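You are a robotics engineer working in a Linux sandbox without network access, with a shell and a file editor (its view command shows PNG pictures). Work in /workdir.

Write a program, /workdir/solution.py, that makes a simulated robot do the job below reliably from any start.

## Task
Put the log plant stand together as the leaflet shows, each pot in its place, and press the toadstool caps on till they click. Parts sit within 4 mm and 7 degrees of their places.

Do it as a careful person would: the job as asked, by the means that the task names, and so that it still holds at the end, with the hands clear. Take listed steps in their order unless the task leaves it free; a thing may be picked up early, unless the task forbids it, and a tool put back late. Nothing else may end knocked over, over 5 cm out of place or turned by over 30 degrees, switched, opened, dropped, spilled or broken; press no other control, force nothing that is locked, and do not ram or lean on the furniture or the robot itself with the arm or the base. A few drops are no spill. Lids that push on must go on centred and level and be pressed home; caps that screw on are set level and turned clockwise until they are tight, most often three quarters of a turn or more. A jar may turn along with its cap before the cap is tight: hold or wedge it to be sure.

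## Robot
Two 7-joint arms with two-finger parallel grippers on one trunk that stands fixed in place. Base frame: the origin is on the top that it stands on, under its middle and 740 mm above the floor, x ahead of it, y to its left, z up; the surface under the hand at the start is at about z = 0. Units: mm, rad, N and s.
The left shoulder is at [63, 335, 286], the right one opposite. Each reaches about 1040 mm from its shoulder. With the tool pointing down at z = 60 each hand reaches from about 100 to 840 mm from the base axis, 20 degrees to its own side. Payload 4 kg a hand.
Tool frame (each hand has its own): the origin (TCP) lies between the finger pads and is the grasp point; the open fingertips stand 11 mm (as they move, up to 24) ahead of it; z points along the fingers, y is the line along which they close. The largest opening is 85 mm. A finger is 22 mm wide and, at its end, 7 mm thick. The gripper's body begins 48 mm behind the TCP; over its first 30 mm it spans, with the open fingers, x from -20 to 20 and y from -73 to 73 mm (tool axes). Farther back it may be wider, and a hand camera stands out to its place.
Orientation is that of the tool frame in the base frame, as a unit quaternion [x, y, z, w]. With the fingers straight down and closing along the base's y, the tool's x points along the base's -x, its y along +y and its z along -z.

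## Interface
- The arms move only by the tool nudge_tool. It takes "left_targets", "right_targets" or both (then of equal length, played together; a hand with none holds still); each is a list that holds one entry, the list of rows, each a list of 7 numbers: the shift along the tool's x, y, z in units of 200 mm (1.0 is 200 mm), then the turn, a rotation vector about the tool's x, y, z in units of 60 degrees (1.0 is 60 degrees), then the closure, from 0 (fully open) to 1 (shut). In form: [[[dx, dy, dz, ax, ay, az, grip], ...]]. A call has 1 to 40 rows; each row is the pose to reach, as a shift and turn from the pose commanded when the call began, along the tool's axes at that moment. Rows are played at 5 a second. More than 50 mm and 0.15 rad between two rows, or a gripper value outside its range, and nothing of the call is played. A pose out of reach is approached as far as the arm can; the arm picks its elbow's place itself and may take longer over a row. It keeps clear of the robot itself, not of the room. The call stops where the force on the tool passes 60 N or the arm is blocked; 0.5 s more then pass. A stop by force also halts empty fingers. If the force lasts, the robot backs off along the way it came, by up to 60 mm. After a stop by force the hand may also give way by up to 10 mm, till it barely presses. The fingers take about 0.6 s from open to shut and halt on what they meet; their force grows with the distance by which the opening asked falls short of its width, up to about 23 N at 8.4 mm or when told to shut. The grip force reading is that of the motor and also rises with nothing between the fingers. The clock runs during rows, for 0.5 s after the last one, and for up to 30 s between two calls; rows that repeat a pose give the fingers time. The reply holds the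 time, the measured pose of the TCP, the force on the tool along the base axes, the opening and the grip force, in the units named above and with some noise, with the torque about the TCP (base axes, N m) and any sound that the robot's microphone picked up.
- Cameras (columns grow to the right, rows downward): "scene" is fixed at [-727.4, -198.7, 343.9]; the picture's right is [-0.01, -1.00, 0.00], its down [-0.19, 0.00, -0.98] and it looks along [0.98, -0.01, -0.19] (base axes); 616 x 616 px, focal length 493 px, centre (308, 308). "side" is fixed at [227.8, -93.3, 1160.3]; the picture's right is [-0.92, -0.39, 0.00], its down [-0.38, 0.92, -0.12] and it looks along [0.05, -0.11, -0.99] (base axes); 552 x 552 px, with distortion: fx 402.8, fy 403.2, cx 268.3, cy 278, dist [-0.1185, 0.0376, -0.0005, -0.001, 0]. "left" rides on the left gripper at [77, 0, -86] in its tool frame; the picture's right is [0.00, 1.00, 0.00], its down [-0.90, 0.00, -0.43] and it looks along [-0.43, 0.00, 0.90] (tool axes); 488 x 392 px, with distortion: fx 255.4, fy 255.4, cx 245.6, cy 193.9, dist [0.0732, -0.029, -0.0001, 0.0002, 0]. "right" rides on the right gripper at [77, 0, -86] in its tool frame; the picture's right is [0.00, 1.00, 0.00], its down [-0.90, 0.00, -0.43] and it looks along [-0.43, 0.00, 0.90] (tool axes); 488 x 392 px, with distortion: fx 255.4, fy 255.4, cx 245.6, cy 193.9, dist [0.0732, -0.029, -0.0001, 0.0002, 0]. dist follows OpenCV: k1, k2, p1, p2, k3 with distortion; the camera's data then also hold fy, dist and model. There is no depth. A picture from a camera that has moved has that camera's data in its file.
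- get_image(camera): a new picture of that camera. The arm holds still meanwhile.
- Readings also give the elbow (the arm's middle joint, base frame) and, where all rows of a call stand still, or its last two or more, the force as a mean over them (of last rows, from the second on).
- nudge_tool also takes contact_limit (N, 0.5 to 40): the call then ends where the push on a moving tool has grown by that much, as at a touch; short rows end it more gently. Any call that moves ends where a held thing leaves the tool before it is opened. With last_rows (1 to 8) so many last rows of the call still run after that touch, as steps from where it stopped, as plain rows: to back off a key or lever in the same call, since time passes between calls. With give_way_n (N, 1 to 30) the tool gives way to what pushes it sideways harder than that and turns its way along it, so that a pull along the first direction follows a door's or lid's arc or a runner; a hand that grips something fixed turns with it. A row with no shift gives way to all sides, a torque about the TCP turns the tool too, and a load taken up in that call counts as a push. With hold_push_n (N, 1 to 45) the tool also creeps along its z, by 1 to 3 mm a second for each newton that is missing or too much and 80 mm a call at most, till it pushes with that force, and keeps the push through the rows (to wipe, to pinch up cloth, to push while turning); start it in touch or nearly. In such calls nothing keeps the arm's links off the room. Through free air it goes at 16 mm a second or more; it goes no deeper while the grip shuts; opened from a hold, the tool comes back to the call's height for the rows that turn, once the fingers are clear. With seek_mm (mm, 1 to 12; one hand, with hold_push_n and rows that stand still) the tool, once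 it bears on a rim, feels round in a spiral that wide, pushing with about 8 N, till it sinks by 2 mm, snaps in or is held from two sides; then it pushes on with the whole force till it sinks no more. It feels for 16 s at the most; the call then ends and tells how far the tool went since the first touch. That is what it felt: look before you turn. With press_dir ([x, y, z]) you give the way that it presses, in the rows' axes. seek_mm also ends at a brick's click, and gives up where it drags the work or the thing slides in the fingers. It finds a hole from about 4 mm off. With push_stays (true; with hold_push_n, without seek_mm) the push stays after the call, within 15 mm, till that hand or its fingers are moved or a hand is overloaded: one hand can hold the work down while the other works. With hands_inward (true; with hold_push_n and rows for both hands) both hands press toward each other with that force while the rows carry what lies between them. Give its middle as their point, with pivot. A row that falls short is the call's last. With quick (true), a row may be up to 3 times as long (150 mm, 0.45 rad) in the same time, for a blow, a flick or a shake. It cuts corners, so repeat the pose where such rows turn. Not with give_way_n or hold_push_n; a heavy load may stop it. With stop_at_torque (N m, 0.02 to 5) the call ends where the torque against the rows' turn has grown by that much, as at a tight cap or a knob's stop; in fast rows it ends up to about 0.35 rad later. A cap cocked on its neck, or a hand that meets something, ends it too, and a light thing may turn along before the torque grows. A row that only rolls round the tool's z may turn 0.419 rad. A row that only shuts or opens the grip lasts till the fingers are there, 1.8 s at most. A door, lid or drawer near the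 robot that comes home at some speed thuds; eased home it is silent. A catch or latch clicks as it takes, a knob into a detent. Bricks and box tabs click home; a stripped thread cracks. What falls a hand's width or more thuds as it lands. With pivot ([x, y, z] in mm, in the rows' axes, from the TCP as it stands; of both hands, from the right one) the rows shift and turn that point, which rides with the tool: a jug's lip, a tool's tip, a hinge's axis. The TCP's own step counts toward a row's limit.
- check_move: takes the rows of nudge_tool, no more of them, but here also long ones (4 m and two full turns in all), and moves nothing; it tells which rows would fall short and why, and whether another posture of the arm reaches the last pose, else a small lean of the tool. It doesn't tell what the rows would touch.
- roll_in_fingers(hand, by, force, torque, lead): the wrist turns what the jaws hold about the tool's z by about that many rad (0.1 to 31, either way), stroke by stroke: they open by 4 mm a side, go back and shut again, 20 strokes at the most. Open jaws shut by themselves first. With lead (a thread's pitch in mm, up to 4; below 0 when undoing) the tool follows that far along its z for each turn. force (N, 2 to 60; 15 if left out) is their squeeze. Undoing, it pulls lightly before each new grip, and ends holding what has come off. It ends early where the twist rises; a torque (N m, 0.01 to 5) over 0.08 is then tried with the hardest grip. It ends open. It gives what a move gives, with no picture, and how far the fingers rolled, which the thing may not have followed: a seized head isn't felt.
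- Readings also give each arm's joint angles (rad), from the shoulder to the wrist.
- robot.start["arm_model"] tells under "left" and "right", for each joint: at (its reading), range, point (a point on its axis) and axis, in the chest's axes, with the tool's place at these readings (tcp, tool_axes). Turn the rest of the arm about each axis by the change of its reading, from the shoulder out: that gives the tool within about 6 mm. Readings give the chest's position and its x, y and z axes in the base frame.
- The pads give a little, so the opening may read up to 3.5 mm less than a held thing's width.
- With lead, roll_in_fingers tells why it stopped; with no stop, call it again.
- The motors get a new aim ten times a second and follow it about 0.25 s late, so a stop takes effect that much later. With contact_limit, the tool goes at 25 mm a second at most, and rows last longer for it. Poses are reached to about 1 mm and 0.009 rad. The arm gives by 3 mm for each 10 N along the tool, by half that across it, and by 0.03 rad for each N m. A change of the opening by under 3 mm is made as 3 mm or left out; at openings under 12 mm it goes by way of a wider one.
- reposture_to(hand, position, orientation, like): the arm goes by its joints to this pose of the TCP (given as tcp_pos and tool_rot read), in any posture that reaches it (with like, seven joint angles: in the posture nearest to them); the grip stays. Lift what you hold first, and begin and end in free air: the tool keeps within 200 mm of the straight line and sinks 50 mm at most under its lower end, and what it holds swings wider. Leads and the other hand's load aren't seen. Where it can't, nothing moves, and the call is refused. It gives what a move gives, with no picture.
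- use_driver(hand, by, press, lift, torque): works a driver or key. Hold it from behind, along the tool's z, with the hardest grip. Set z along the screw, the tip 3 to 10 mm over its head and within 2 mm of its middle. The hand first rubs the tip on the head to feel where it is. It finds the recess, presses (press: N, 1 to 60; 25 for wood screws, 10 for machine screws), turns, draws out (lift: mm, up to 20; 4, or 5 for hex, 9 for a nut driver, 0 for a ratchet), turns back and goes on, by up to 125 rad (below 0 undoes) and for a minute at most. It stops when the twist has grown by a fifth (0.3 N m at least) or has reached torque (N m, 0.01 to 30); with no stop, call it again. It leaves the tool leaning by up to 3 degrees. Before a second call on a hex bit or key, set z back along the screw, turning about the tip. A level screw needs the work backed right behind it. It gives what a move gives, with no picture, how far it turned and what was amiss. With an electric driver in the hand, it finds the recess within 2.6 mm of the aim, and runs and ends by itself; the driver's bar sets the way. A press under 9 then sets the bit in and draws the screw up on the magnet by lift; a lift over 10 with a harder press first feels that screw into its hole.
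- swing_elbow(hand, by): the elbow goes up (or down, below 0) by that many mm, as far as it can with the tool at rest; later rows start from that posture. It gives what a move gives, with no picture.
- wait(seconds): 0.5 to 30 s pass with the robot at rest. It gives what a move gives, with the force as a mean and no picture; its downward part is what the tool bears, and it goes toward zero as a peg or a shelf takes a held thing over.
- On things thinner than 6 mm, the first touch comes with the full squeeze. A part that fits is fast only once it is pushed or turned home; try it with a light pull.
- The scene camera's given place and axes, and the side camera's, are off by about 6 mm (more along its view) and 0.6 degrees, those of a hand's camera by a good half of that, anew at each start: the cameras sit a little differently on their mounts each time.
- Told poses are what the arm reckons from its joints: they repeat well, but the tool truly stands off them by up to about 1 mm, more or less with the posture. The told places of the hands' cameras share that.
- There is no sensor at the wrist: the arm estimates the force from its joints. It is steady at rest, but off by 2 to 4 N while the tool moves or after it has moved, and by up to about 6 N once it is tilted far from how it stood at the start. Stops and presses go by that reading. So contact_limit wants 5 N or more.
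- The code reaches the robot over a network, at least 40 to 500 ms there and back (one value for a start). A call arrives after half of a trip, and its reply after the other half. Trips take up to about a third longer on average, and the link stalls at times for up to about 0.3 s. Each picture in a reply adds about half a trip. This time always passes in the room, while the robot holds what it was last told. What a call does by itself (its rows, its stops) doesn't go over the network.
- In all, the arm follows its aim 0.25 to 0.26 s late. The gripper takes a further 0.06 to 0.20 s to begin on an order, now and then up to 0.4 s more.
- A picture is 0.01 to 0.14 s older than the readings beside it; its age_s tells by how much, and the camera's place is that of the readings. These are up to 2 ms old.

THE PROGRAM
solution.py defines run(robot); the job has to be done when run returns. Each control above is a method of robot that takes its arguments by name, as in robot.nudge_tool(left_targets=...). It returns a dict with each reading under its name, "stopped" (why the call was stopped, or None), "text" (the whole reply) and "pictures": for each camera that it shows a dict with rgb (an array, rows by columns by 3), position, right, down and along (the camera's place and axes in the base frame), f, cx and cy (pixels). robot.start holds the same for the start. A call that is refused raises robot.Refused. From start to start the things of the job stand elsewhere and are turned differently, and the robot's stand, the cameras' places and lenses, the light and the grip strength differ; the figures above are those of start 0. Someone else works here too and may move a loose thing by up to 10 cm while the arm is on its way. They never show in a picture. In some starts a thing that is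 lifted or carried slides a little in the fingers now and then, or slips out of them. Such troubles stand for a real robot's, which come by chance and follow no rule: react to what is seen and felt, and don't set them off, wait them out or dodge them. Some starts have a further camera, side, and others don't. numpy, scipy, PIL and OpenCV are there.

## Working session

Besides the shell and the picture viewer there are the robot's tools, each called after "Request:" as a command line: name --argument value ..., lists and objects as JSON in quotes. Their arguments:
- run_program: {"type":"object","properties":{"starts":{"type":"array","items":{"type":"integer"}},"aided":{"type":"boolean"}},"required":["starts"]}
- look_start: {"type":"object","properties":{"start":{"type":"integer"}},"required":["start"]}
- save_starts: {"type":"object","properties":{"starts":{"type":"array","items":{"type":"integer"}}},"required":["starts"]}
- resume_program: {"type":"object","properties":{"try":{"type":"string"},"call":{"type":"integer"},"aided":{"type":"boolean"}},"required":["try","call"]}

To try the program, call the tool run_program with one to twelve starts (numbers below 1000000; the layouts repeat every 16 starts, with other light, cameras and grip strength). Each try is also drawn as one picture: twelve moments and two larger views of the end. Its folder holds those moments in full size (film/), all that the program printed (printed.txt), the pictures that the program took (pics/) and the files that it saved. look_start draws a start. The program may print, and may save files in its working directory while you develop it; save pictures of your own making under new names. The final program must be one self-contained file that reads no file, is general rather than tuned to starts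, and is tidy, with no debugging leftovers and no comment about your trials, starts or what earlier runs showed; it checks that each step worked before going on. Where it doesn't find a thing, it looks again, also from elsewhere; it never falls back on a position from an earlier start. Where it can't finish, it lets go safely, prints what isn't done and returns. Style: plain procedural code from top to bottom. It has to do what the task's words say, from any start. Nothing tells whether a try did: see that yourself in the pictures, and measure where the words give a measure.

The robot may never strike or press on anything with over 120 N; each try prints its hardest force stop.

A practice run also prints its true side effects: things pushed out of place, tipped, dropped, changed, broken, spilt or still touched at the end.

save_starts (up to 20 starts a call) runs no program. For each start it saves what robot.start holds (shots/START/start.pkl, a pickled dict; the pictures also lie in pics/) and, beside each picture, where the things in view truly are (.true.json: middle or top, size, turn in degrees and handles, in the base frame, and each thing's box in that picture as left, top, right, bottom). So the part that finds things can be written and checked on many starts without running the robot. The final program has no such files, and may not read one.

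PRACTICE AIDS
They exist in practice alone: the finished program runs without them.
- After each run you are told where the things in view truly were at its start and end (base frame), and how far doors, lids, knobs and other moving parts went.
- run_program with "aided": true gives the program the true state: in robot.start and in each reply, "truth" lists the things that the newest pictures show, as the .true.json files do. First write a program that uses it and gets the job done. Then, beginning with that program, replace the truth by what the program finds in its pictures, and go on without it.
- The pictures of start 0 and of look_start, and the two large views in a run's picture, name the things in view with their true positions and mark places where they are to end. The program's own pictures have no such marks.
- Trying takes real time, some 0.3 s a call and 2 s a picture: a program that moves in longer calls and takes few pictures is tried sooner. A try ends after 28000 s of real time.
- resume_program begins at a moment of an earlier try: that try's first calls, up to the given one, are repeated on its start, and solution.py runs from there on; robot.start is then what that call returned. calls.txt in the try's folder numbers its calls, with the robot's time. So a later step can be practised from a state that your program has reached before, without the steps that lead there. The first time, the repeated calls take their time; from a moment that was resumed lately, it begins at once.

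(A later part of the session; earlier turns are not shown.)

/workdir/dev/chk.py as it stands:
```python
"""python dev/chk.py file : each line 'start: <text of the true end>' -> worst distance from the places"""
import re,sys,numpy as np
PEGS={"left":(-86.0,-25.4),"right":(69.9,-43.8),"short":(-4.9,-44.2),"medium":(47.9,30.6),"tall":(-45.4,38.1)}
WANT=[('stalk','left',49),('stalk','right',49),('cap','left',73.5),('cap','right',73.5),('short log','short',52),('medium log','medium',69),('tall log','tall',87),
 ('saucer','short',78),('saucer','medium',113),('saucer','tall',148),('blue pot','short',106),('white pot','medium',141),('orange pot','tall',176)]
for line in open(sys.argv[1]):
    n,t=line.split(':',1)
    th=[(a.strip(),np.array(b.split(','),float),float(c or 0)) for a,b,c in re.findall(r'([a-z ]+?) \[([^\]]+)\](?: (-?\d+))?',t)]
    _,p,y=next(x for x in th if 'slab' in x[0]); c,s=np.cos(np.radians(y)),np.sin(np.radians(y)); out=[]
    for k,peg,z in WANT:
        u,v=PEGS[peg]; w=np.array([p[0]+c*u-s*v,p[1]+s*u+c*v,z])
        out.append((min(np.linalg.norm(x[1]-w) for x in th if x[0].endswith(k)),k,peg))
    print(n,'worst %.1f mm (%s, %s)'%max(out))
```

Request:
run_program --starts '[150,151,152,153,154,155,156,157,158,159]'

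```text
start 150: the program ran to its end; ended at 746 s after 477 calls; force stops 0; side effects: none; picture: runs/029_start150/film.png
truly, at the start (base frame, mm): trunk slab middle [289.0, -276.0, 22.0], turned -139.0 degrees; tall log middle [239.0, -119.0, 60.0], turned -68.0 degrees; log saucer middle [465.0, -376.0, 11.0], turned 7.0 degrees; orange pot middle [509.0, -283.0, 25.0], turned -147.0 degrees; medium log middle [214.0, 53.0, 42.0], turned -41.0 degrees; log saucer middle [345.0, -489.0, 11.0], turned 173.0 degrees; white pot middle [248.0, -578.0, 25.0], turned -169.0 degrees; short log middle [67.0, -89.0, 25.0], turned -42.0 degrees; log saucer middle [589.0, -585.0, 11.0], turned 111.0 degrees; blue pot middle [576.0, -395.0, 25.0], turned -97.0 degrees; toadstool stalk middle [183.0, -28.0, 22.0], turned 40.0 degrees; toadstool stalk middle [344.0, -85.0, 22.0], turned 88.0 degrees; toadstool cap middle [93.0, 143.0, 10.0], turned -176.0 degrees; toadstool cap middle [146.0, -181.0, 10.0], turned -99.0 degrees; plant stand leaflet middle [505.0, -47.0, 133.0], turned -45.0 degrees
truly, at the end (base frame, mm): trunk slab middle [289.0, -276.0, 22.0], turned -139.0 degrees; tall log middle [348.0, -275.0, 87.0], turned -68.0 degrees; log saucer middle [274.0, -331.0, 113.0], turned 69.0 degrees; orange pot middle [348.0, -275.0, 176.0], turned -143.0 degrees; medium log middle [273.0, -331.0, 69.0], turned -56.0 degrees; log saucer middle [264.0, -240.0, 78.0], turned -142.0 degrees; white pot middle [273.0, -331.0, 141.0], turned -124.0 degrees; short log middle [263.0, -240.0, 52.0], turned 18.0 degrees; log saucer middle [348.0, -275.0, 148.0], turned 171.0 degrees; blue pot middle [264.0, -240.0, 106.0], turned 9.0 degrees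; toadstool stalk middle [207.0, -290.0, 49.0], turned 180.0 degrees; toadstool stalk middle [337.0, -200.0, 49.0], turned 90.0 degrees; toadstool cap middle [207.0, -290.0, 74.0], turned -51.0 degrees; toadstool cap middle [337.0, -200.0, 73.0], turned -84.0 degrees; plant stand leaflet middle [505.0, -47.0, 133.0], turned -45.0 degrees
The plant stand is put together.

start 151: the program ran to its end; ended at 703 s after 465 calls; force stops 0; side effects: none; picture: runs/029_start151/film.png
truly, at the start (base frame, mm): trunk slab middle [247.0, -142.0, 22.0], turned 33.0 degrees; tall log middle [239.0, 114.0, 60.0], turned 38.0 degrees; log saucer middle [356.0, -281.0, 11.0], turned -29.0 degrees; orange pot middle [488.0, -550.0, 25.0], turned -119.0 degrees; medium log middle [53.0, 172.0, 42.0], turned -141.0 degrees; log saucer middle [509.0, -183.0, 11.0], turned -78.0 degrees; white pot middle [519.0, -340.0, 25.0], turned -73.0 degrees; short log middle [107.0, 33.0, 25.0], turned -30.0 degrees; log saucer middle [659.0, -400.0, 11.0], turned -118.0 degrees; blue pot middle [659.0, -169.0, 25.0], turned 164.0 degrees; toadstool stalk middle [303.0, 83.0, 22.0], turned -137.0 degrees; toadstool stalk middle [120.0, 112.0, 22.0], turned -88.0 degrees; toadstool cap middle [100.0, -81.0, 10.0], turned 39.0 degrees; toadstool cap middle [175.0, 145.0, 10.0], turned -59.0 degrees; plant stand leaflet middle [497.0, 95.0, 133.0], turned -45.0 degrees
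truly, at the end (base frame, mm): trunk slab middle [247.0, -142.0, 22.0], turned 33.0 degrees; tall log middle [189.0, -134.0, 87.0], turned -8.0 degrees; log saucer middle [267.0, -182.0, 78.0], turned -44.0 degrees; orange pot middle [188.0, -135.0, 176.0], turned -29.0 degrees; medium log middle [271.0, -91.0, 69.0], turned -141.0 degrees; log saucer middle [272.0, -91.0, 113.0], turned -93.0 degrees; white pot middle [271.0, -90.0, 141.0], turned -13.0 degrees; short log middle [267.0, -182.0, 52.0], turned -2.0 degrees; log saucer middle [189.0, -134.0, 148.0], turned 17.0 degrees; blue pot middle [267.0, -182.0, 106.0], turned -91.0 degrees; toadstool stalk middle [189.0, -211.0, 49.0], turned 73.0 degrees; toadstool stalk middle [330.0, -141.0, 49.0], turned -157.0 degrees; toadstool cap middle [189.0, -211.0, 73.0], turned 54.0 degrees; toadstool cap middle [330.0, -141.0, 74.0], turned -104.0 degrees; medium cork ring middle [-120.0, 226.0, 8.0], turned -45.0 degrees; large cork ring middle [-180.0, 286.0, 8.0], turned -45.0 degrees
The plant stand is put together.

start 152: the program ran to its end; ended at 719 s after 450 calls; force stops 0; side effects: none; picture: runs/029_start152/film.png
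truly, at the start (base frame, mm): trunk slab middle [306.0, -191.0, 22.0], turned -43.0 degrees; tall log middle [224.0, 171.0, 60.0], turned -75.0 degrees; log saucer middle [466.0, -347.0, 11.0], turned 12.0 degrees; orange pot middle [487.0, -164.0, 25.0], turned 167.0 degrees; medium log middle [83.0, 56.0, 42.0], turned -156.0 degrees; log saucer middle [602.0, -250.0, 11.0], turned -134.0 degrees; white pot middle [728.0, -358.0, 25.0], turned -92.0 degrees; short log middle [132.0, -14.0, 25.0], turned -10.0 degrees; log saucer middle [399.0, -539.0, 11.0], turned 115.0 degrees; blue pot middle [292.0, -428.0, 25.0], turned -77.0 degrees; toadstool stalk middle [69.0, 219.0, 22.0], turned 12.0 degrees; toadstool stalk middle [218.0, -35.0, 22.0], turned 60.0 degrees; toadstool cap middle [258.0, -348.0, 10.0], turned 100.0 degrees; toadstool cap middle [146.0, -124.0, 10.0], turned 51.0 degrees; plant stand leaflet middle [505.0, 24.0, 133.0], turned -45.0 degrees
truly, at the end (base frame, mm): trunk slab middle [306.0, -191.0, 22.0], turned -43.0 degrees; tall log middle [300.0, -133.0, 87.0], turned -104.0 degrees; log saucer middle [273.0, -220.0, 78.0], turned -48.0 degrees; orange pot middle [299.0, -133.0, 176.0], turned -178.0 degrees; medium log middle [363.0, -201.0, 69.0], turned 175.0 degrees; log saucer middle [300.0, -133.0, 148.0], turned -108.0 degrees; white pot middle [362.0, -200.0, 141.0], turned -63.0 degrees; short log middle [273.0, -220.0, 52.0], turned 5.0 degrees; log saucer middle [363.0, -201.0, 113.0], turned -155.0 degrees; blue pot middle [272.0, -219.0, 106.0], turned 13.0 degrees; toadstool stalk middle [329.0, -271.0, 49.0], turned 132.0 degrees; toadstool stalk middle [226.0, -152.0, 49.0], turned 61.0 degrees; toadstool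 cap middle [329.0, -271.0, 73.0], turned 99.0 degrees; toadstool cap middle [226.0, -152.0, 73.0], turned 66.0 degrees; plant stand leaflet middle [505.0, 24.0, 133.0], turned -45.0 degrees; small cork ring middle [-240.0, 276.0, 8.0], turned -45.0 degrees
The plant stand is put together.

start 153: the program ran to its end; ended at 762 s after 439 calls; force stops 0; side effects: none; picture: runs/029_start153/film.png
truly, at the start (base frame, mm): trunk slab middle [348.0, -196.0, 22.0], turned -51.0 degrees; tall log middle [264.0, 61.0, 60.0], turned 132.0 degrees; log saucer middle [260.0, -413.0, 11.0], turned 54.0 degrees; orange pot middle [485.0, -357.0, 25.0], turned 180.0 degrees; medium log middle [98.0, 71.0, 42.0], turned -11.0 degrees; log saucer middle [529.0, -462.0, 11.0], turned 141.0 degrees; white pot middle [711.0, -423.0, 25.0], turned 61.0 degrees; short log middle [42.0, -130.0, 25.0], turned -154.0 degrees; log saucer middle [623.0, -582.0, 11.0], turned 179.0 degrees; blue pot middle [515.0, -272.0, 25.0], turned 28.0 degrees; toadstool stalk middle [191.0, -29.0, 22.0], turned 74.0 degrees; toadstool stalk middle [123.0, -76.0, 22.0], turned 62.0 degrees; toadstool cap middle [155.0, -218.0, 10.0], turned 7.0 degrees; toadstool cap middle [178.0, -94.0, 10.0], turned -126.0 degrees; plant stand leaflet middle [505.0, -47.0, 133.0], turned -45.0 degrees
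truly, at the end (base frame, mm): trunk slab middle [348.0, -196.0, 22.0], turned -51.0 degrees; tall log middle [350.0, -137.0, 87.0], turned 102.0 degrees; log saucer middle [350.0, -137.0, 148.0], turned 12.0 degrees; orange pot middle [349.0, -136.0, 176.0], turned -150.0 degrees; medium log middle [402.0, -215.0, 69.0], turned -56.0 degrees; log saucer middle [310.0, -220.0, 78.0], turned -144.0 degrees; white pot middle [402.0, -215.0, 141.0], turned 121.0 degrees; short log middle [310.0, -220.0, 52.0], turned -140.0 degrees; log saucer middle [402.0, -214.0, 113.0], turned -121.0 degrees; blue pot middle [309.0, -220.0, 106.0], turned 45.0 degrees; toadstool stalk middle [275.0, -145.0, 49.0], turned 74.0 degrees; toadstool stalk middle [357.0, -278.0, 49.0], turned 92.0 degrees; toadstool cap middle [357.0, -278.0, 73.0], turned 39.0 degrees; toadstool cap middle [275.0, -145.0, 73.0], turned -120.0 degrees; plant stand leaflet middle [505.0, -47.0, 133.0], turned -45.0 degrees; two-way hub middle [-60.0, 173.0, 10.0], turned -45.0 degrees
The plant stand is put together.

start 154: the program ran to its end; ended at 714 s after 501 calls; force stops 0; side effects: none; picture: runs/029_start154/film.png
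truly, at the start (base frame, mm): trunk slab middle [322.0, -292.0, 22.0], turned -90.0 degrees; tall log middle [474.0, -189.0, 60.0], turned 9.0 degrees; log saucer middle [466.0, -319.0, 11.0], turned 26.0 degrees; orange pot middle [391.0, -475.0, 25.0], turned -146.0 degrees; medium log middle [169.0, -138.0, 42.0], turned 2.0 degrees; log saucer middle [475.0, -633.0, 11.0], turned -179.0 degrees; white pot middle [177.0, -320.0, 25.0], turned -135.0 degrees; short log middle [256.0, -17.0, 25.0], turned 51.0 degrees; log saucer middle [268.0, -661.0, 11.0], turned -98.0 degrees; blue pot middle [305.0, -751.0, 25.0], turned 131.0 degrees; toadstool stalk middle [236.0, -142.0, 22.0], turned 156.0 degrees; toadstool stalk middle [470.0, -100.0, 22.0], turned -17.0 degrees; toadstool cap middle [400.0, -3.0, 10.0], turned 136.0 degrees; toadstool cap middle [387.0, -128.0, 10.0], turned -17.0 degrees; plant stand leaflet middle [624.0, -290.0, 133.0], turned -90.0 degrees; two-way hub middle [380.0, 265.0, 10.0], turned -90.0 degrees
truly, at the end (base frame, mm): trunk slab middle [323.0, -292.0, 22.0], turned -90.0 degrees; tall log middle [361.0, -247.0, 87.0], turned 16.0 degrees; log saucer middle [279.0, -288.0, 78.0], turned 11.0 degrees; orange pot middle [360.0, -248.0, 176.0], turned -116.0 degrees; medium log middle [353.0, -340.0, 69.0], turned 92.0 degrees; log saucer middle [361.0, -247.0, 148.0], turned -118.0 degrees; white pot middle [353.0, -341.0, 141.0], turned 180.0 degrees; short log middle [279.0, -287.0, 52.0], turned 37.0 degrees; log saucer middle [353.0, -340.0, 113.0], turned -55.0 degrees; blue pot middle [278.0, -288.0, 106.0], turned -109.0 degrees; toadstool stalk middle [279.0, -362.0, 49.0], turned -126.0 degrees; toadstool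 stalk middle [297.0, -206.0, 49.0], turned -32.0 degrees; toadstool cap middle [278.0, -362.0, 74.0], turned -148.0 degrees; toadstool cap middle [297.0, -206.0, 73.0], turned -31.0 degrees; plant stand leaflet middle [624.0, -290.0, 133.0], turned -90.0 degrees
Setback: stopped in row 3 (left hand): the held thing left the tool; the commanded pose is now the measured one
The plant stand is put together.

start 155: the program ran to its end; ended at 697 s after 462 calls; force stops 0; side effects: none; picture: runs/029_start155/film.png
truly, at the start (base frame, mm): trunk slab middle [315.0, -92.0, 22.0], turned -105.0 degrees; tall log middle [266.0, 118.0, 60.0], turned 173.0 degrees; log saucer middle [252.0, -324.0, 11.0], turned -144.0 degrees; orange pot middle [644.0, -301.0, 25.0], turned -77.0 degrees; medium log middle [184.0, -253.0, 42.0], turned 109.0 degrees; log saucer middle [436.0, -438.0, 11.0], turned 98.0 degrees; white pot middle [428.0, -303.0, 25.0], turned 87.0 degrees; short log middle [274.0, 223.0, 25.0], turned -129.0 degrees; log saucer middle [554.0, -501.0, 11.0], turned -146.0 degrees; blue pot middle [549.0, -177.0, 25.0], turned -143.0 degrees; toadstool stalk middle [34.0, 78.0, 22.0], turned -104.0 degrees; toadstool stalk middle [162.0, 112.0, 22.0], turned -155.0 degrees; toadstool cap middle [53.0, -103.0, 10.0], turned 93.0 degrees; toadstool cap middle [139.0, -8.0, 10.0], turned -59.0 degrees; plant stand leaflet middle [505.0, 95.0, 133.0], turned -45.0 degrees
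truly, at the end (base frame, mm): trunk slab middle [315.0, -92.0, 22.0], turned -105.0 degrees; tall log middle [364.0, -59.0, 87.0], turned 143.0 degrees; log saucer middle [364.0, -59.0, 148.0], turned -129.0 degrees; orange pot middle [363.0, -58.0, 176.0], turned -32.0 degrees; medium log middle [332.0, -146.0, 69.0], turned 109.0 degrees; log saucer middle [274.0, -76.0, 78.0], turned -157.0 degrees; white pot middle [333.0, -146.0, 141.0], turned 117.0 degrees; short log middle [274.0, -76.0, 52.0], turned -159.0 degrees; log saucer middle [332.0, -145.0, 113.0], turned -71.0 degrees; blue pot middle [273.0, -76.0, 106.0], turned -102.0 degrees; toadstool stalk middle [255.0, -149.0, 49.0], turned -89.0 degrees; toadstool stalk middle [313.0, -3.0, 49.0], turned 175.0 degrees; toadstool cap middle [313.0, -3.0, 73.0], turned 152.0 degrees; toadstool cap middle [255.0, -149.0, 73.0], turned -47.0 degrees; plant stand leaflet middle [505.0, 95.0, 133.0], turned -45.0 degrees
The plant stand is put together.

start 156: the program ran to its end; ended at 808 s after 511 calls; force stops 0; side effects: none; picture: runs/029_start156/film.png
truly, at the start (base frame, mm): trunk slab middle [280.0, -127.0, 22.0], turned -141.0 degrees; tall log middle [99.0, -183.0, 60.0], turned 34.0 degrees; log saucer middle [319.0, -363.0, 11.0], turned 141.0 degrees; orange pot middle [553.0, -268.0, 25.0], turned -18.0 degrees; medium log middle [159.0, 294.0, 42.0], turned 112.0 degrees; log saucer middle [638.0, -305.0, 11.0], turned 135.0 degrees; white pot middle [569.0, -174.0, 25.0], turned 37.0 degrees; short log middle [187.0, 53.0, 25.0], turned -70.0 degrees; log saucer middle [529.0, -498.0, 11.0], turned -91.0 degrees; blue pot middle [435.0, -288.0,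 25.0], turned 6.0 degrees; toadstool stalk middle [82.0, 75.0, 22.0], turned -40.0 degrees; toadstool stalk middle [410.0, -191.0, 22.0], turned 73.0 degrees; toadstool cap middle [256.0, 102.0, 10.0], turned -68.0 degrees; toadstool cap middle [122.0, -10.0, 10.0], turned 14.0 degrees; plant stand leaflet middle [487.0, 108.0, 133.0], turned -45.0 degrees
truly, at the end (base frame, mm): trunk slab middle [280.0, -127.0, 22.0], turned -141.0 degrees; tall log middle [339.0, -129.0, 87.0], turned 79.0 degrees; log saucer middle [262.0, -181.0, 113.0], turned 157.0 degrees; orange pot middle [338.0, -127.0, 176.0], turned 7.0 degrees; medium log middle [262.0, -181.0, 69.0], turned -68.0 degrees; log saucer middle [338.0, -128.0, 148.0], turned 179.0 degrees; white pot middle [261.0, -180.0, 141.0], turned 84.0 degrees; short log middle [256.0, -90.0, 52.0], turned -85.0 degrees; log saucer middle [256.0, -90.0, 78.0], turned -16.0 degrees; blue pot middle [256.0, -89.0, 106.0], turned 36.0 degrees; toadstool stalk middle [198.0, -137.0, 49.0], turned -25.0 degrees; toadstool stalk middle [331.0, -53.0, 49.0], turned 87.0 degrees; toadstool cap middle [331.0, -53.0, 73.0], turned -79.0 degrees; toadstool cap middle [198.0, -137.0, 73.0], turned 59.0 degrees; plant stand leaflet middle [487.0, 108.0, 133.0], turned -45.0 degrees; medium cork ring middle [-120.0, 226.0, 8.0], turned -45.0 degrees
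Setback: the cap is not where it was
The plant stand is put together.

start 157: the program ran to its end; ended at 1004 s after 643 calls; force stops 0; side effects: none; picture: runs/029_start157/film.png
truly, at the start (base frame, mm): trunk slab middle [309.0, -124.0, 22.0], turned 135.0 degrees; tall log middle [35.0, 235.0, 60.0], turned 24.0 degrees; log saucer middle [221.0, -362.0, 11.0], turned -143.0 degrees; orange pot middle [430.0, -482.0, 25.0], turned -98.0 degrees; medium log middle [245.0, 49.0, 42.0], turned 47.0 degrees; log saucer middle [374.0, -338.0, 11.0], turned -125.0 degrees; white pot middle [512.0, -232.0, 25.0], turned -79.0 degrees; short log middle [118.0, 151.0, 25.0], turned 119.0 degrees; log saucer middle [648.0, -262.0, 11.0], turned 99.0 degrees; blue pot middle [445.0, -273.0, 25.0], turned 27.0 degrees; toadstool stalk middle [209.0, 153.0, 22.0], turned 172.0 degrees; toadstool stalk middle [127.0, -227.0, 22.0], turned 118.0 degrees; toadstool cap middle [338.0, 27.0, 10.0], turned 54.0 degrees; toadstool cap middle [101.0, -173.0, 10.0], turned 107.0 degrees; plant stand leaflet middle [513.0, 80.0, 133.0], turned -45.0 degrees
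truly, at the end (base frame, mm): trunk slab middle [274.0, -80.0, 22.0], turned 132.0 degrees; tall log middle [275.0, -139.0, 87.0], turned 136.0 degrees; log saucer middle [276.0, -139.0, 148.0], turned 157.0 degrees; orange pot middle [277.0, -138.0, 176.0], turned -38.0 degrees; medium log middle [220.0, -64.0, 69.0], turned 32.0 degrees; log saucer middle [219.0, -64.0, 113.0], turned -65.0 degrees; white pot middle [220.0, -64.0, 141.0], turned -34.0 degrees; short log middle [310.0, -54.0, 52.0], turned 74.0 degrees; log saucer middle [310.0, -53.0, 78.0], turned 174.0 degrees; blue pot middle [311.0, -53.0, 106.0], turned 56.0 degrees; toadstool stalk middle [350.0, -126.0, 49.0], turned 126.0 degrees; toadstool stalk middle [260.0, 1.0, 49.0], turned 105.0 degrees; toadstool cap middle [351.0, -126.0, 74.0], turned 38.0 degrees; toadstool cap middle [260.0, 1.0, 74.0], turned 57.0 degrees; plant stand leaflet middle [513.0, 80.0, 133.0], turned -45.0 degrees; medium cork ring middle [-120.0, 226.0, 8.0], turned -45.0 degrees
Setback: the views of the slab disagree
Setback: stopped in row 3 (left hand): the held thing left the tool; the commanded pose is now the measured one
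The plant stand is put together.

start 158: the program ran to its end; ended at 624 s after 447 calls; force stops 0; side effects: none; picture: runs/029_start158/film.png
truly, at the start (base frame, mm): trunk slab middle [293.0, -120.0, 22.0], turned -45.0 degrees; tall log middle [181.0, -264.0, 60.0], turned -143.0 degrees; log saucer middle [626.0, -179.0, 11.0], turned 134.0 degrees; orange pot middle [530.0, -260.0, 25.0], turned 78.0 degrees; medium log middle [216.0, 152.0, 42.0], turned 55.0 degrees; log saucer middle [439.0, -244.0, 11.0], turned -44.0 degrees; white pot middle [451.0, -496.0, 25.0], turned 151.0 degrees; short log middle [8.0, 231.0, 25.0], turned -146.0 degrees; log saucer middle [364.0, -343.0, 11.0], turned 104.0 degrees; blue pot middle [274.0, -295.0, 25.0], turned 53.0 degrees; toadstool stalk middle [-28.0, 122.0, 22.0], turned -35.0 degrees; toadstool stalk middle [421.0, -73.0, 22.0], turned 47.0 degrees; toadstool cap middle [347.0, 26.0, 10.0], turned -166.0 degrees; toadstool cap middle [38.0, -172.0, 10.0], turned -75.0 degrees; plant stand leaflet middle [499.0, 84.0, 133.0], turned -45.0 degrees
truly, at the end (base frame, mm): trunk slab middle [293.0, -120.0, 22.0], turned -45.0 degrees; tall log middle [288.0, -61.0, 87.0], turned 172.0 degrees; log saucer middle [348.0, -132.0, 113.0], turned 149.0 degrees; orange pot middle [289.0, -61.0, 176.0], turned 122.0 degrees; medium log middle [348.0, -132.0, 69.0], turned 10.0 degrees; log saucer middle [259.0, -148.0, 78.0], turned -14.0 degrees; white pot middle [349.0, -132.0, 141.0], turned -133.0 degrees; short log middle [259.0, -148.0, 52.0], turned 109.0 degrees; log saucer middle [288.0, -61.0, 148.0], turned 164.0 degrees; blue pot middle [259.0, -148.0, 106.0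], turned 53.0 degrees; toadstool stalk middle [312.0, -201.0, 49.0], turned -96.0 degrees; toadstool stalk middle [214.0, -77.0, 49.0], turned 32.0 degrees; toadstool cap middle [214.0, -78.0, 74.0], turned 179.0 degrees; toadstool cap middle [312.0, -201.0, 73.0], turned -60.0 degrees; plant stand leaflet middle [499.0, 84.0, 133.0], turned -45.0 degrees
The plant stand is put together.

start 159: the program ran to its end; ended at 673 s after 473 calls; force stops 0; side effects: none; picture: runs/029_start159/film.png
truly, at the start (base frame, mm): trunk slab middle [248.0, -240.0, 22.0], turned 38.0 degrees; tall log middle [210.0, -18.0, 60.0], turned -174.0 degrees; log saucer middle [258.0, -479.0, 11.0], turned -9.0 degrees; orange pot middle [582.0, -475.0, 25.0], turned -16.0 degrees; medium log middle [84.0, 121.0, 42.0], turned 69.0 degrees; log saucer middle [621.0, -260.0, 11.0], turned 40.0 degrees; white pot middle [162.0, -397.0, 25.0], turned 118.0 degrees; short log middle [210.0, 133.0, 25.0], turned 97.0 degrees; log saucer middle [513.0, -415.0, 11.0], turned -48.0 degrees; blue pot middle [589.0, -363.0, 25.0], turned 88.0 degrees; toadstool stalk middle [-21.0, -144.0, 22.0], turned -113.0 degrees; toadstool stalk middle [121.0, 44.0, 22.0], turned -118.0 degrees; toadstool cap middle [101.0, -160.0, 10.0], turned -165.0 degrees; toadstool cap middle [308.0, -59.0, 10.0], turned -114.0 degrees; plant stand leaflet middle [477.0, -10.0, 133.0], turned -44.0 degrees
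truly, at the end (base frame, mm): trunk slab middle [248.0, -240.0, 22.0], turned 38.0 degrees; tall log middle [189.0, -236.0, 87.0], turned -144.0 degrees; log saucer middle [271.0, -278.0, 78.0], turned 7.0 degrees; orange pot middle [189.0, -238.0, 176.0], turned 149.0 degrees; medium log middle [268.0, -186.0, 69.0], turned -96.0 degrees; log saucer middle [189.0, -237.0, 148.0], turned 146.0 degrees; white pot middle [270.0, -187.0, 141.0], turned 103.0 degrees; short log middle [271.0, -277.0, 52.0], turned -158.0 degrees; log saucer middle [268.0, -186.0, 113.0], turned -2.0 degrees; blue pot middle [271.0, -278.0, 106.0], turned -151.0 degrees; toadstool stalk middle [196.0, -312.0, 49.0], turned 51.0 degrees; toadstool stalk middle [330.0, -231.0, 49.0], turned -102.0 degrees; toadstool cap middle [196.0, -312.0, 73.0], turned -136.0 degrees; toadstool cap middle [330.0, -231.0, 74.0], turned -99.0 degrees; plant stand leaflet middle [477.0, -10.0, 133.0], turned -44.0 degrees
The plant stand is put together.
```

```bash
cd /workdir; cat > /tmp/e029.txt <<'E'
150: slab [289,-276,22] -139; tall log [348,-275,87]; saucer [274,-331,113]; orange pot [348,-275,176]; medium log [273,-331,69]; saucer [264,-240,78]; white pot [273,-331,141]; short log [263,-240,52]; saucer [348,-275,148]; blue pot [264,-240,106]; stalk [207,-290,49]; stalk [337,-200,49]; cap [207,-290,74]; cap [337,-200,73]
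151: slab [247,-142,22] 33; tall log [189,-134,87]; saucer [267,-182,78]; orange pot [188,-135,176]; medium log [271,-91,69]; saucer [272,-91,113]; white pot [271,-90,141]; short log [267,-182,52]; saucer [189,-134,148]; blue pot [267,-182,106]; stalk [189,-211,49]; stalk [330,-141,49]; cap [189,-211,73]; cap [330,-141,74]
152: slab [306,-191,22] -43; tall log [300,-133,87]; saucer [273,-220,78]; orange pot [299,-133,176]; medium log [363,-201,69]; saucer [300,-133,148]; white pot [362,-200,141]; short log [273,-220,52]; saucer [363,-201,113]; blue pot [272,-219,106]; stalk [329,-271,49]; stalk [226,-152,49]; cap [329,-271,73]; cap [226,-152,73]
153: slab [348,-196,22] -51; tall log [350,-137,87]; saucer [350,-137,148]; orange pot [349,-136,176]; medium log [402,-215,69]; saucer [310,-220,78]; white pot [402,-215,141]; short log [310,-220,52]; saucer [402,-214,113]; blue pot [309,-220,106]; stalk [275,-145,49]; stalk [357,-278,49]; cap [357,-278,73]; cap [275,-145,73]
154: slab [323,-292,22] -90; tall log [361,-247,87]; saucer [279,-288,78]; orange pot [360,-248,176]; medium log [353,-340,69]; saucer [361,-247,148]; white pot [353,-341,141]; short log [279,-287,52]; saucer [353,-340,113]; blue pot [278,-288,106]; stalk [279,-362,49]; stalk [297,-206,49]; cap [278,-362,74]; cap [297,-206,73]
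155: slab [315,-92,22] -105; tall log [364,-59,87]; saucer [364,-59,148]; orange pot [363,-58,176]; medium log [332,-146,69]; saucer [274,-76,78]; white pot [333,-146,141]; short log [274,-76,52]; saucer [332,-145,113]; blue pot [273,-76,106]; stalk [255,-149,49]; stalk [313,-3,49]; cap [313,-3,73]; cap [255,-149,73]
156: slab [280,-127,22] -141; tall log [339,-129,87]; saucer [262,-181,113]; orange pot [338,-127,176]; medium log [262,-181,69]; saucer [338,-128,148]; white pot [261,-180,141]; short log [256,-90,52]; saucer [256,-90,78]; blue pot [256,-89,106]; stalk [198,-137,49]; stalk [331,-53,49]; cap [331,-53,73]; cap [198,-137,73]
157: slab [274,-80,22] 132; tall log [275,-139,87]; saucer [276,-139,148]; orange pot [277,-138,176]; medium log [220,-64,69]; saucer [219,-64,113]; white pot [220,-64,141]; short log [310,-54,52]; saucer [310,-53,78]; blue pot [311,-53,106]; stalk [350,-126,49]; stalk [260,1,49]; cap [351,-126,74]; cap [260,1,74]
158: slab [293,-120,22] -45; tall log [288,-61,87]; saucer [348,-132,113]; orange pot [289,-61,176]; medium log [348,-132,69]; saucer [259,-148,78]; white pot [349,-132,141]; short log [259,-148,52]; saucer [288,-61,148]; blue pot [259,-148,106]; stalk [312,-201,49]; stalk [214,-77,49]; cap [214,-78,74]; cap [312,-201,73]
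159: slab [248,-240,22] 38; tall log [189,-236,87]; saucer [271,-278,78]; orange pot [189,-238,176]; medium log [268,-186,69]; saucer [189,-237,148]; white pot [270,-187,141]; short log [271,-277,52]; saucer [268,-186,113]; blue pot [271,-278,106]; stalk [196,-312,49]; stalk [330,-231,49]; cap [196,-312,73]; cap [330,-231,74]
E
python dev/chk.py /tmp/e029.txt; df -h /workdir | tail -1
```

```text
150 worst 1.4 mm (cap, right)
151 worst 1.7 mm (saucer, medium)
152 worst 1.8 mm (cap, right)
153 worst 1.6 mm (blue pot, short)
154 worst 1.8 mm (orange pot, tall)
155 worst 1.2 mm (saucer, medium)
156 worst 1.6 mm (orange pot, tall)
157 worst 1.5 mm (orange pot, tall)
158 worst 1.2 mm (orange pot, tall)
159 worst 3.2 mm (white pot, medium)
/dev/vda        252G   11G   71G  13% /
```

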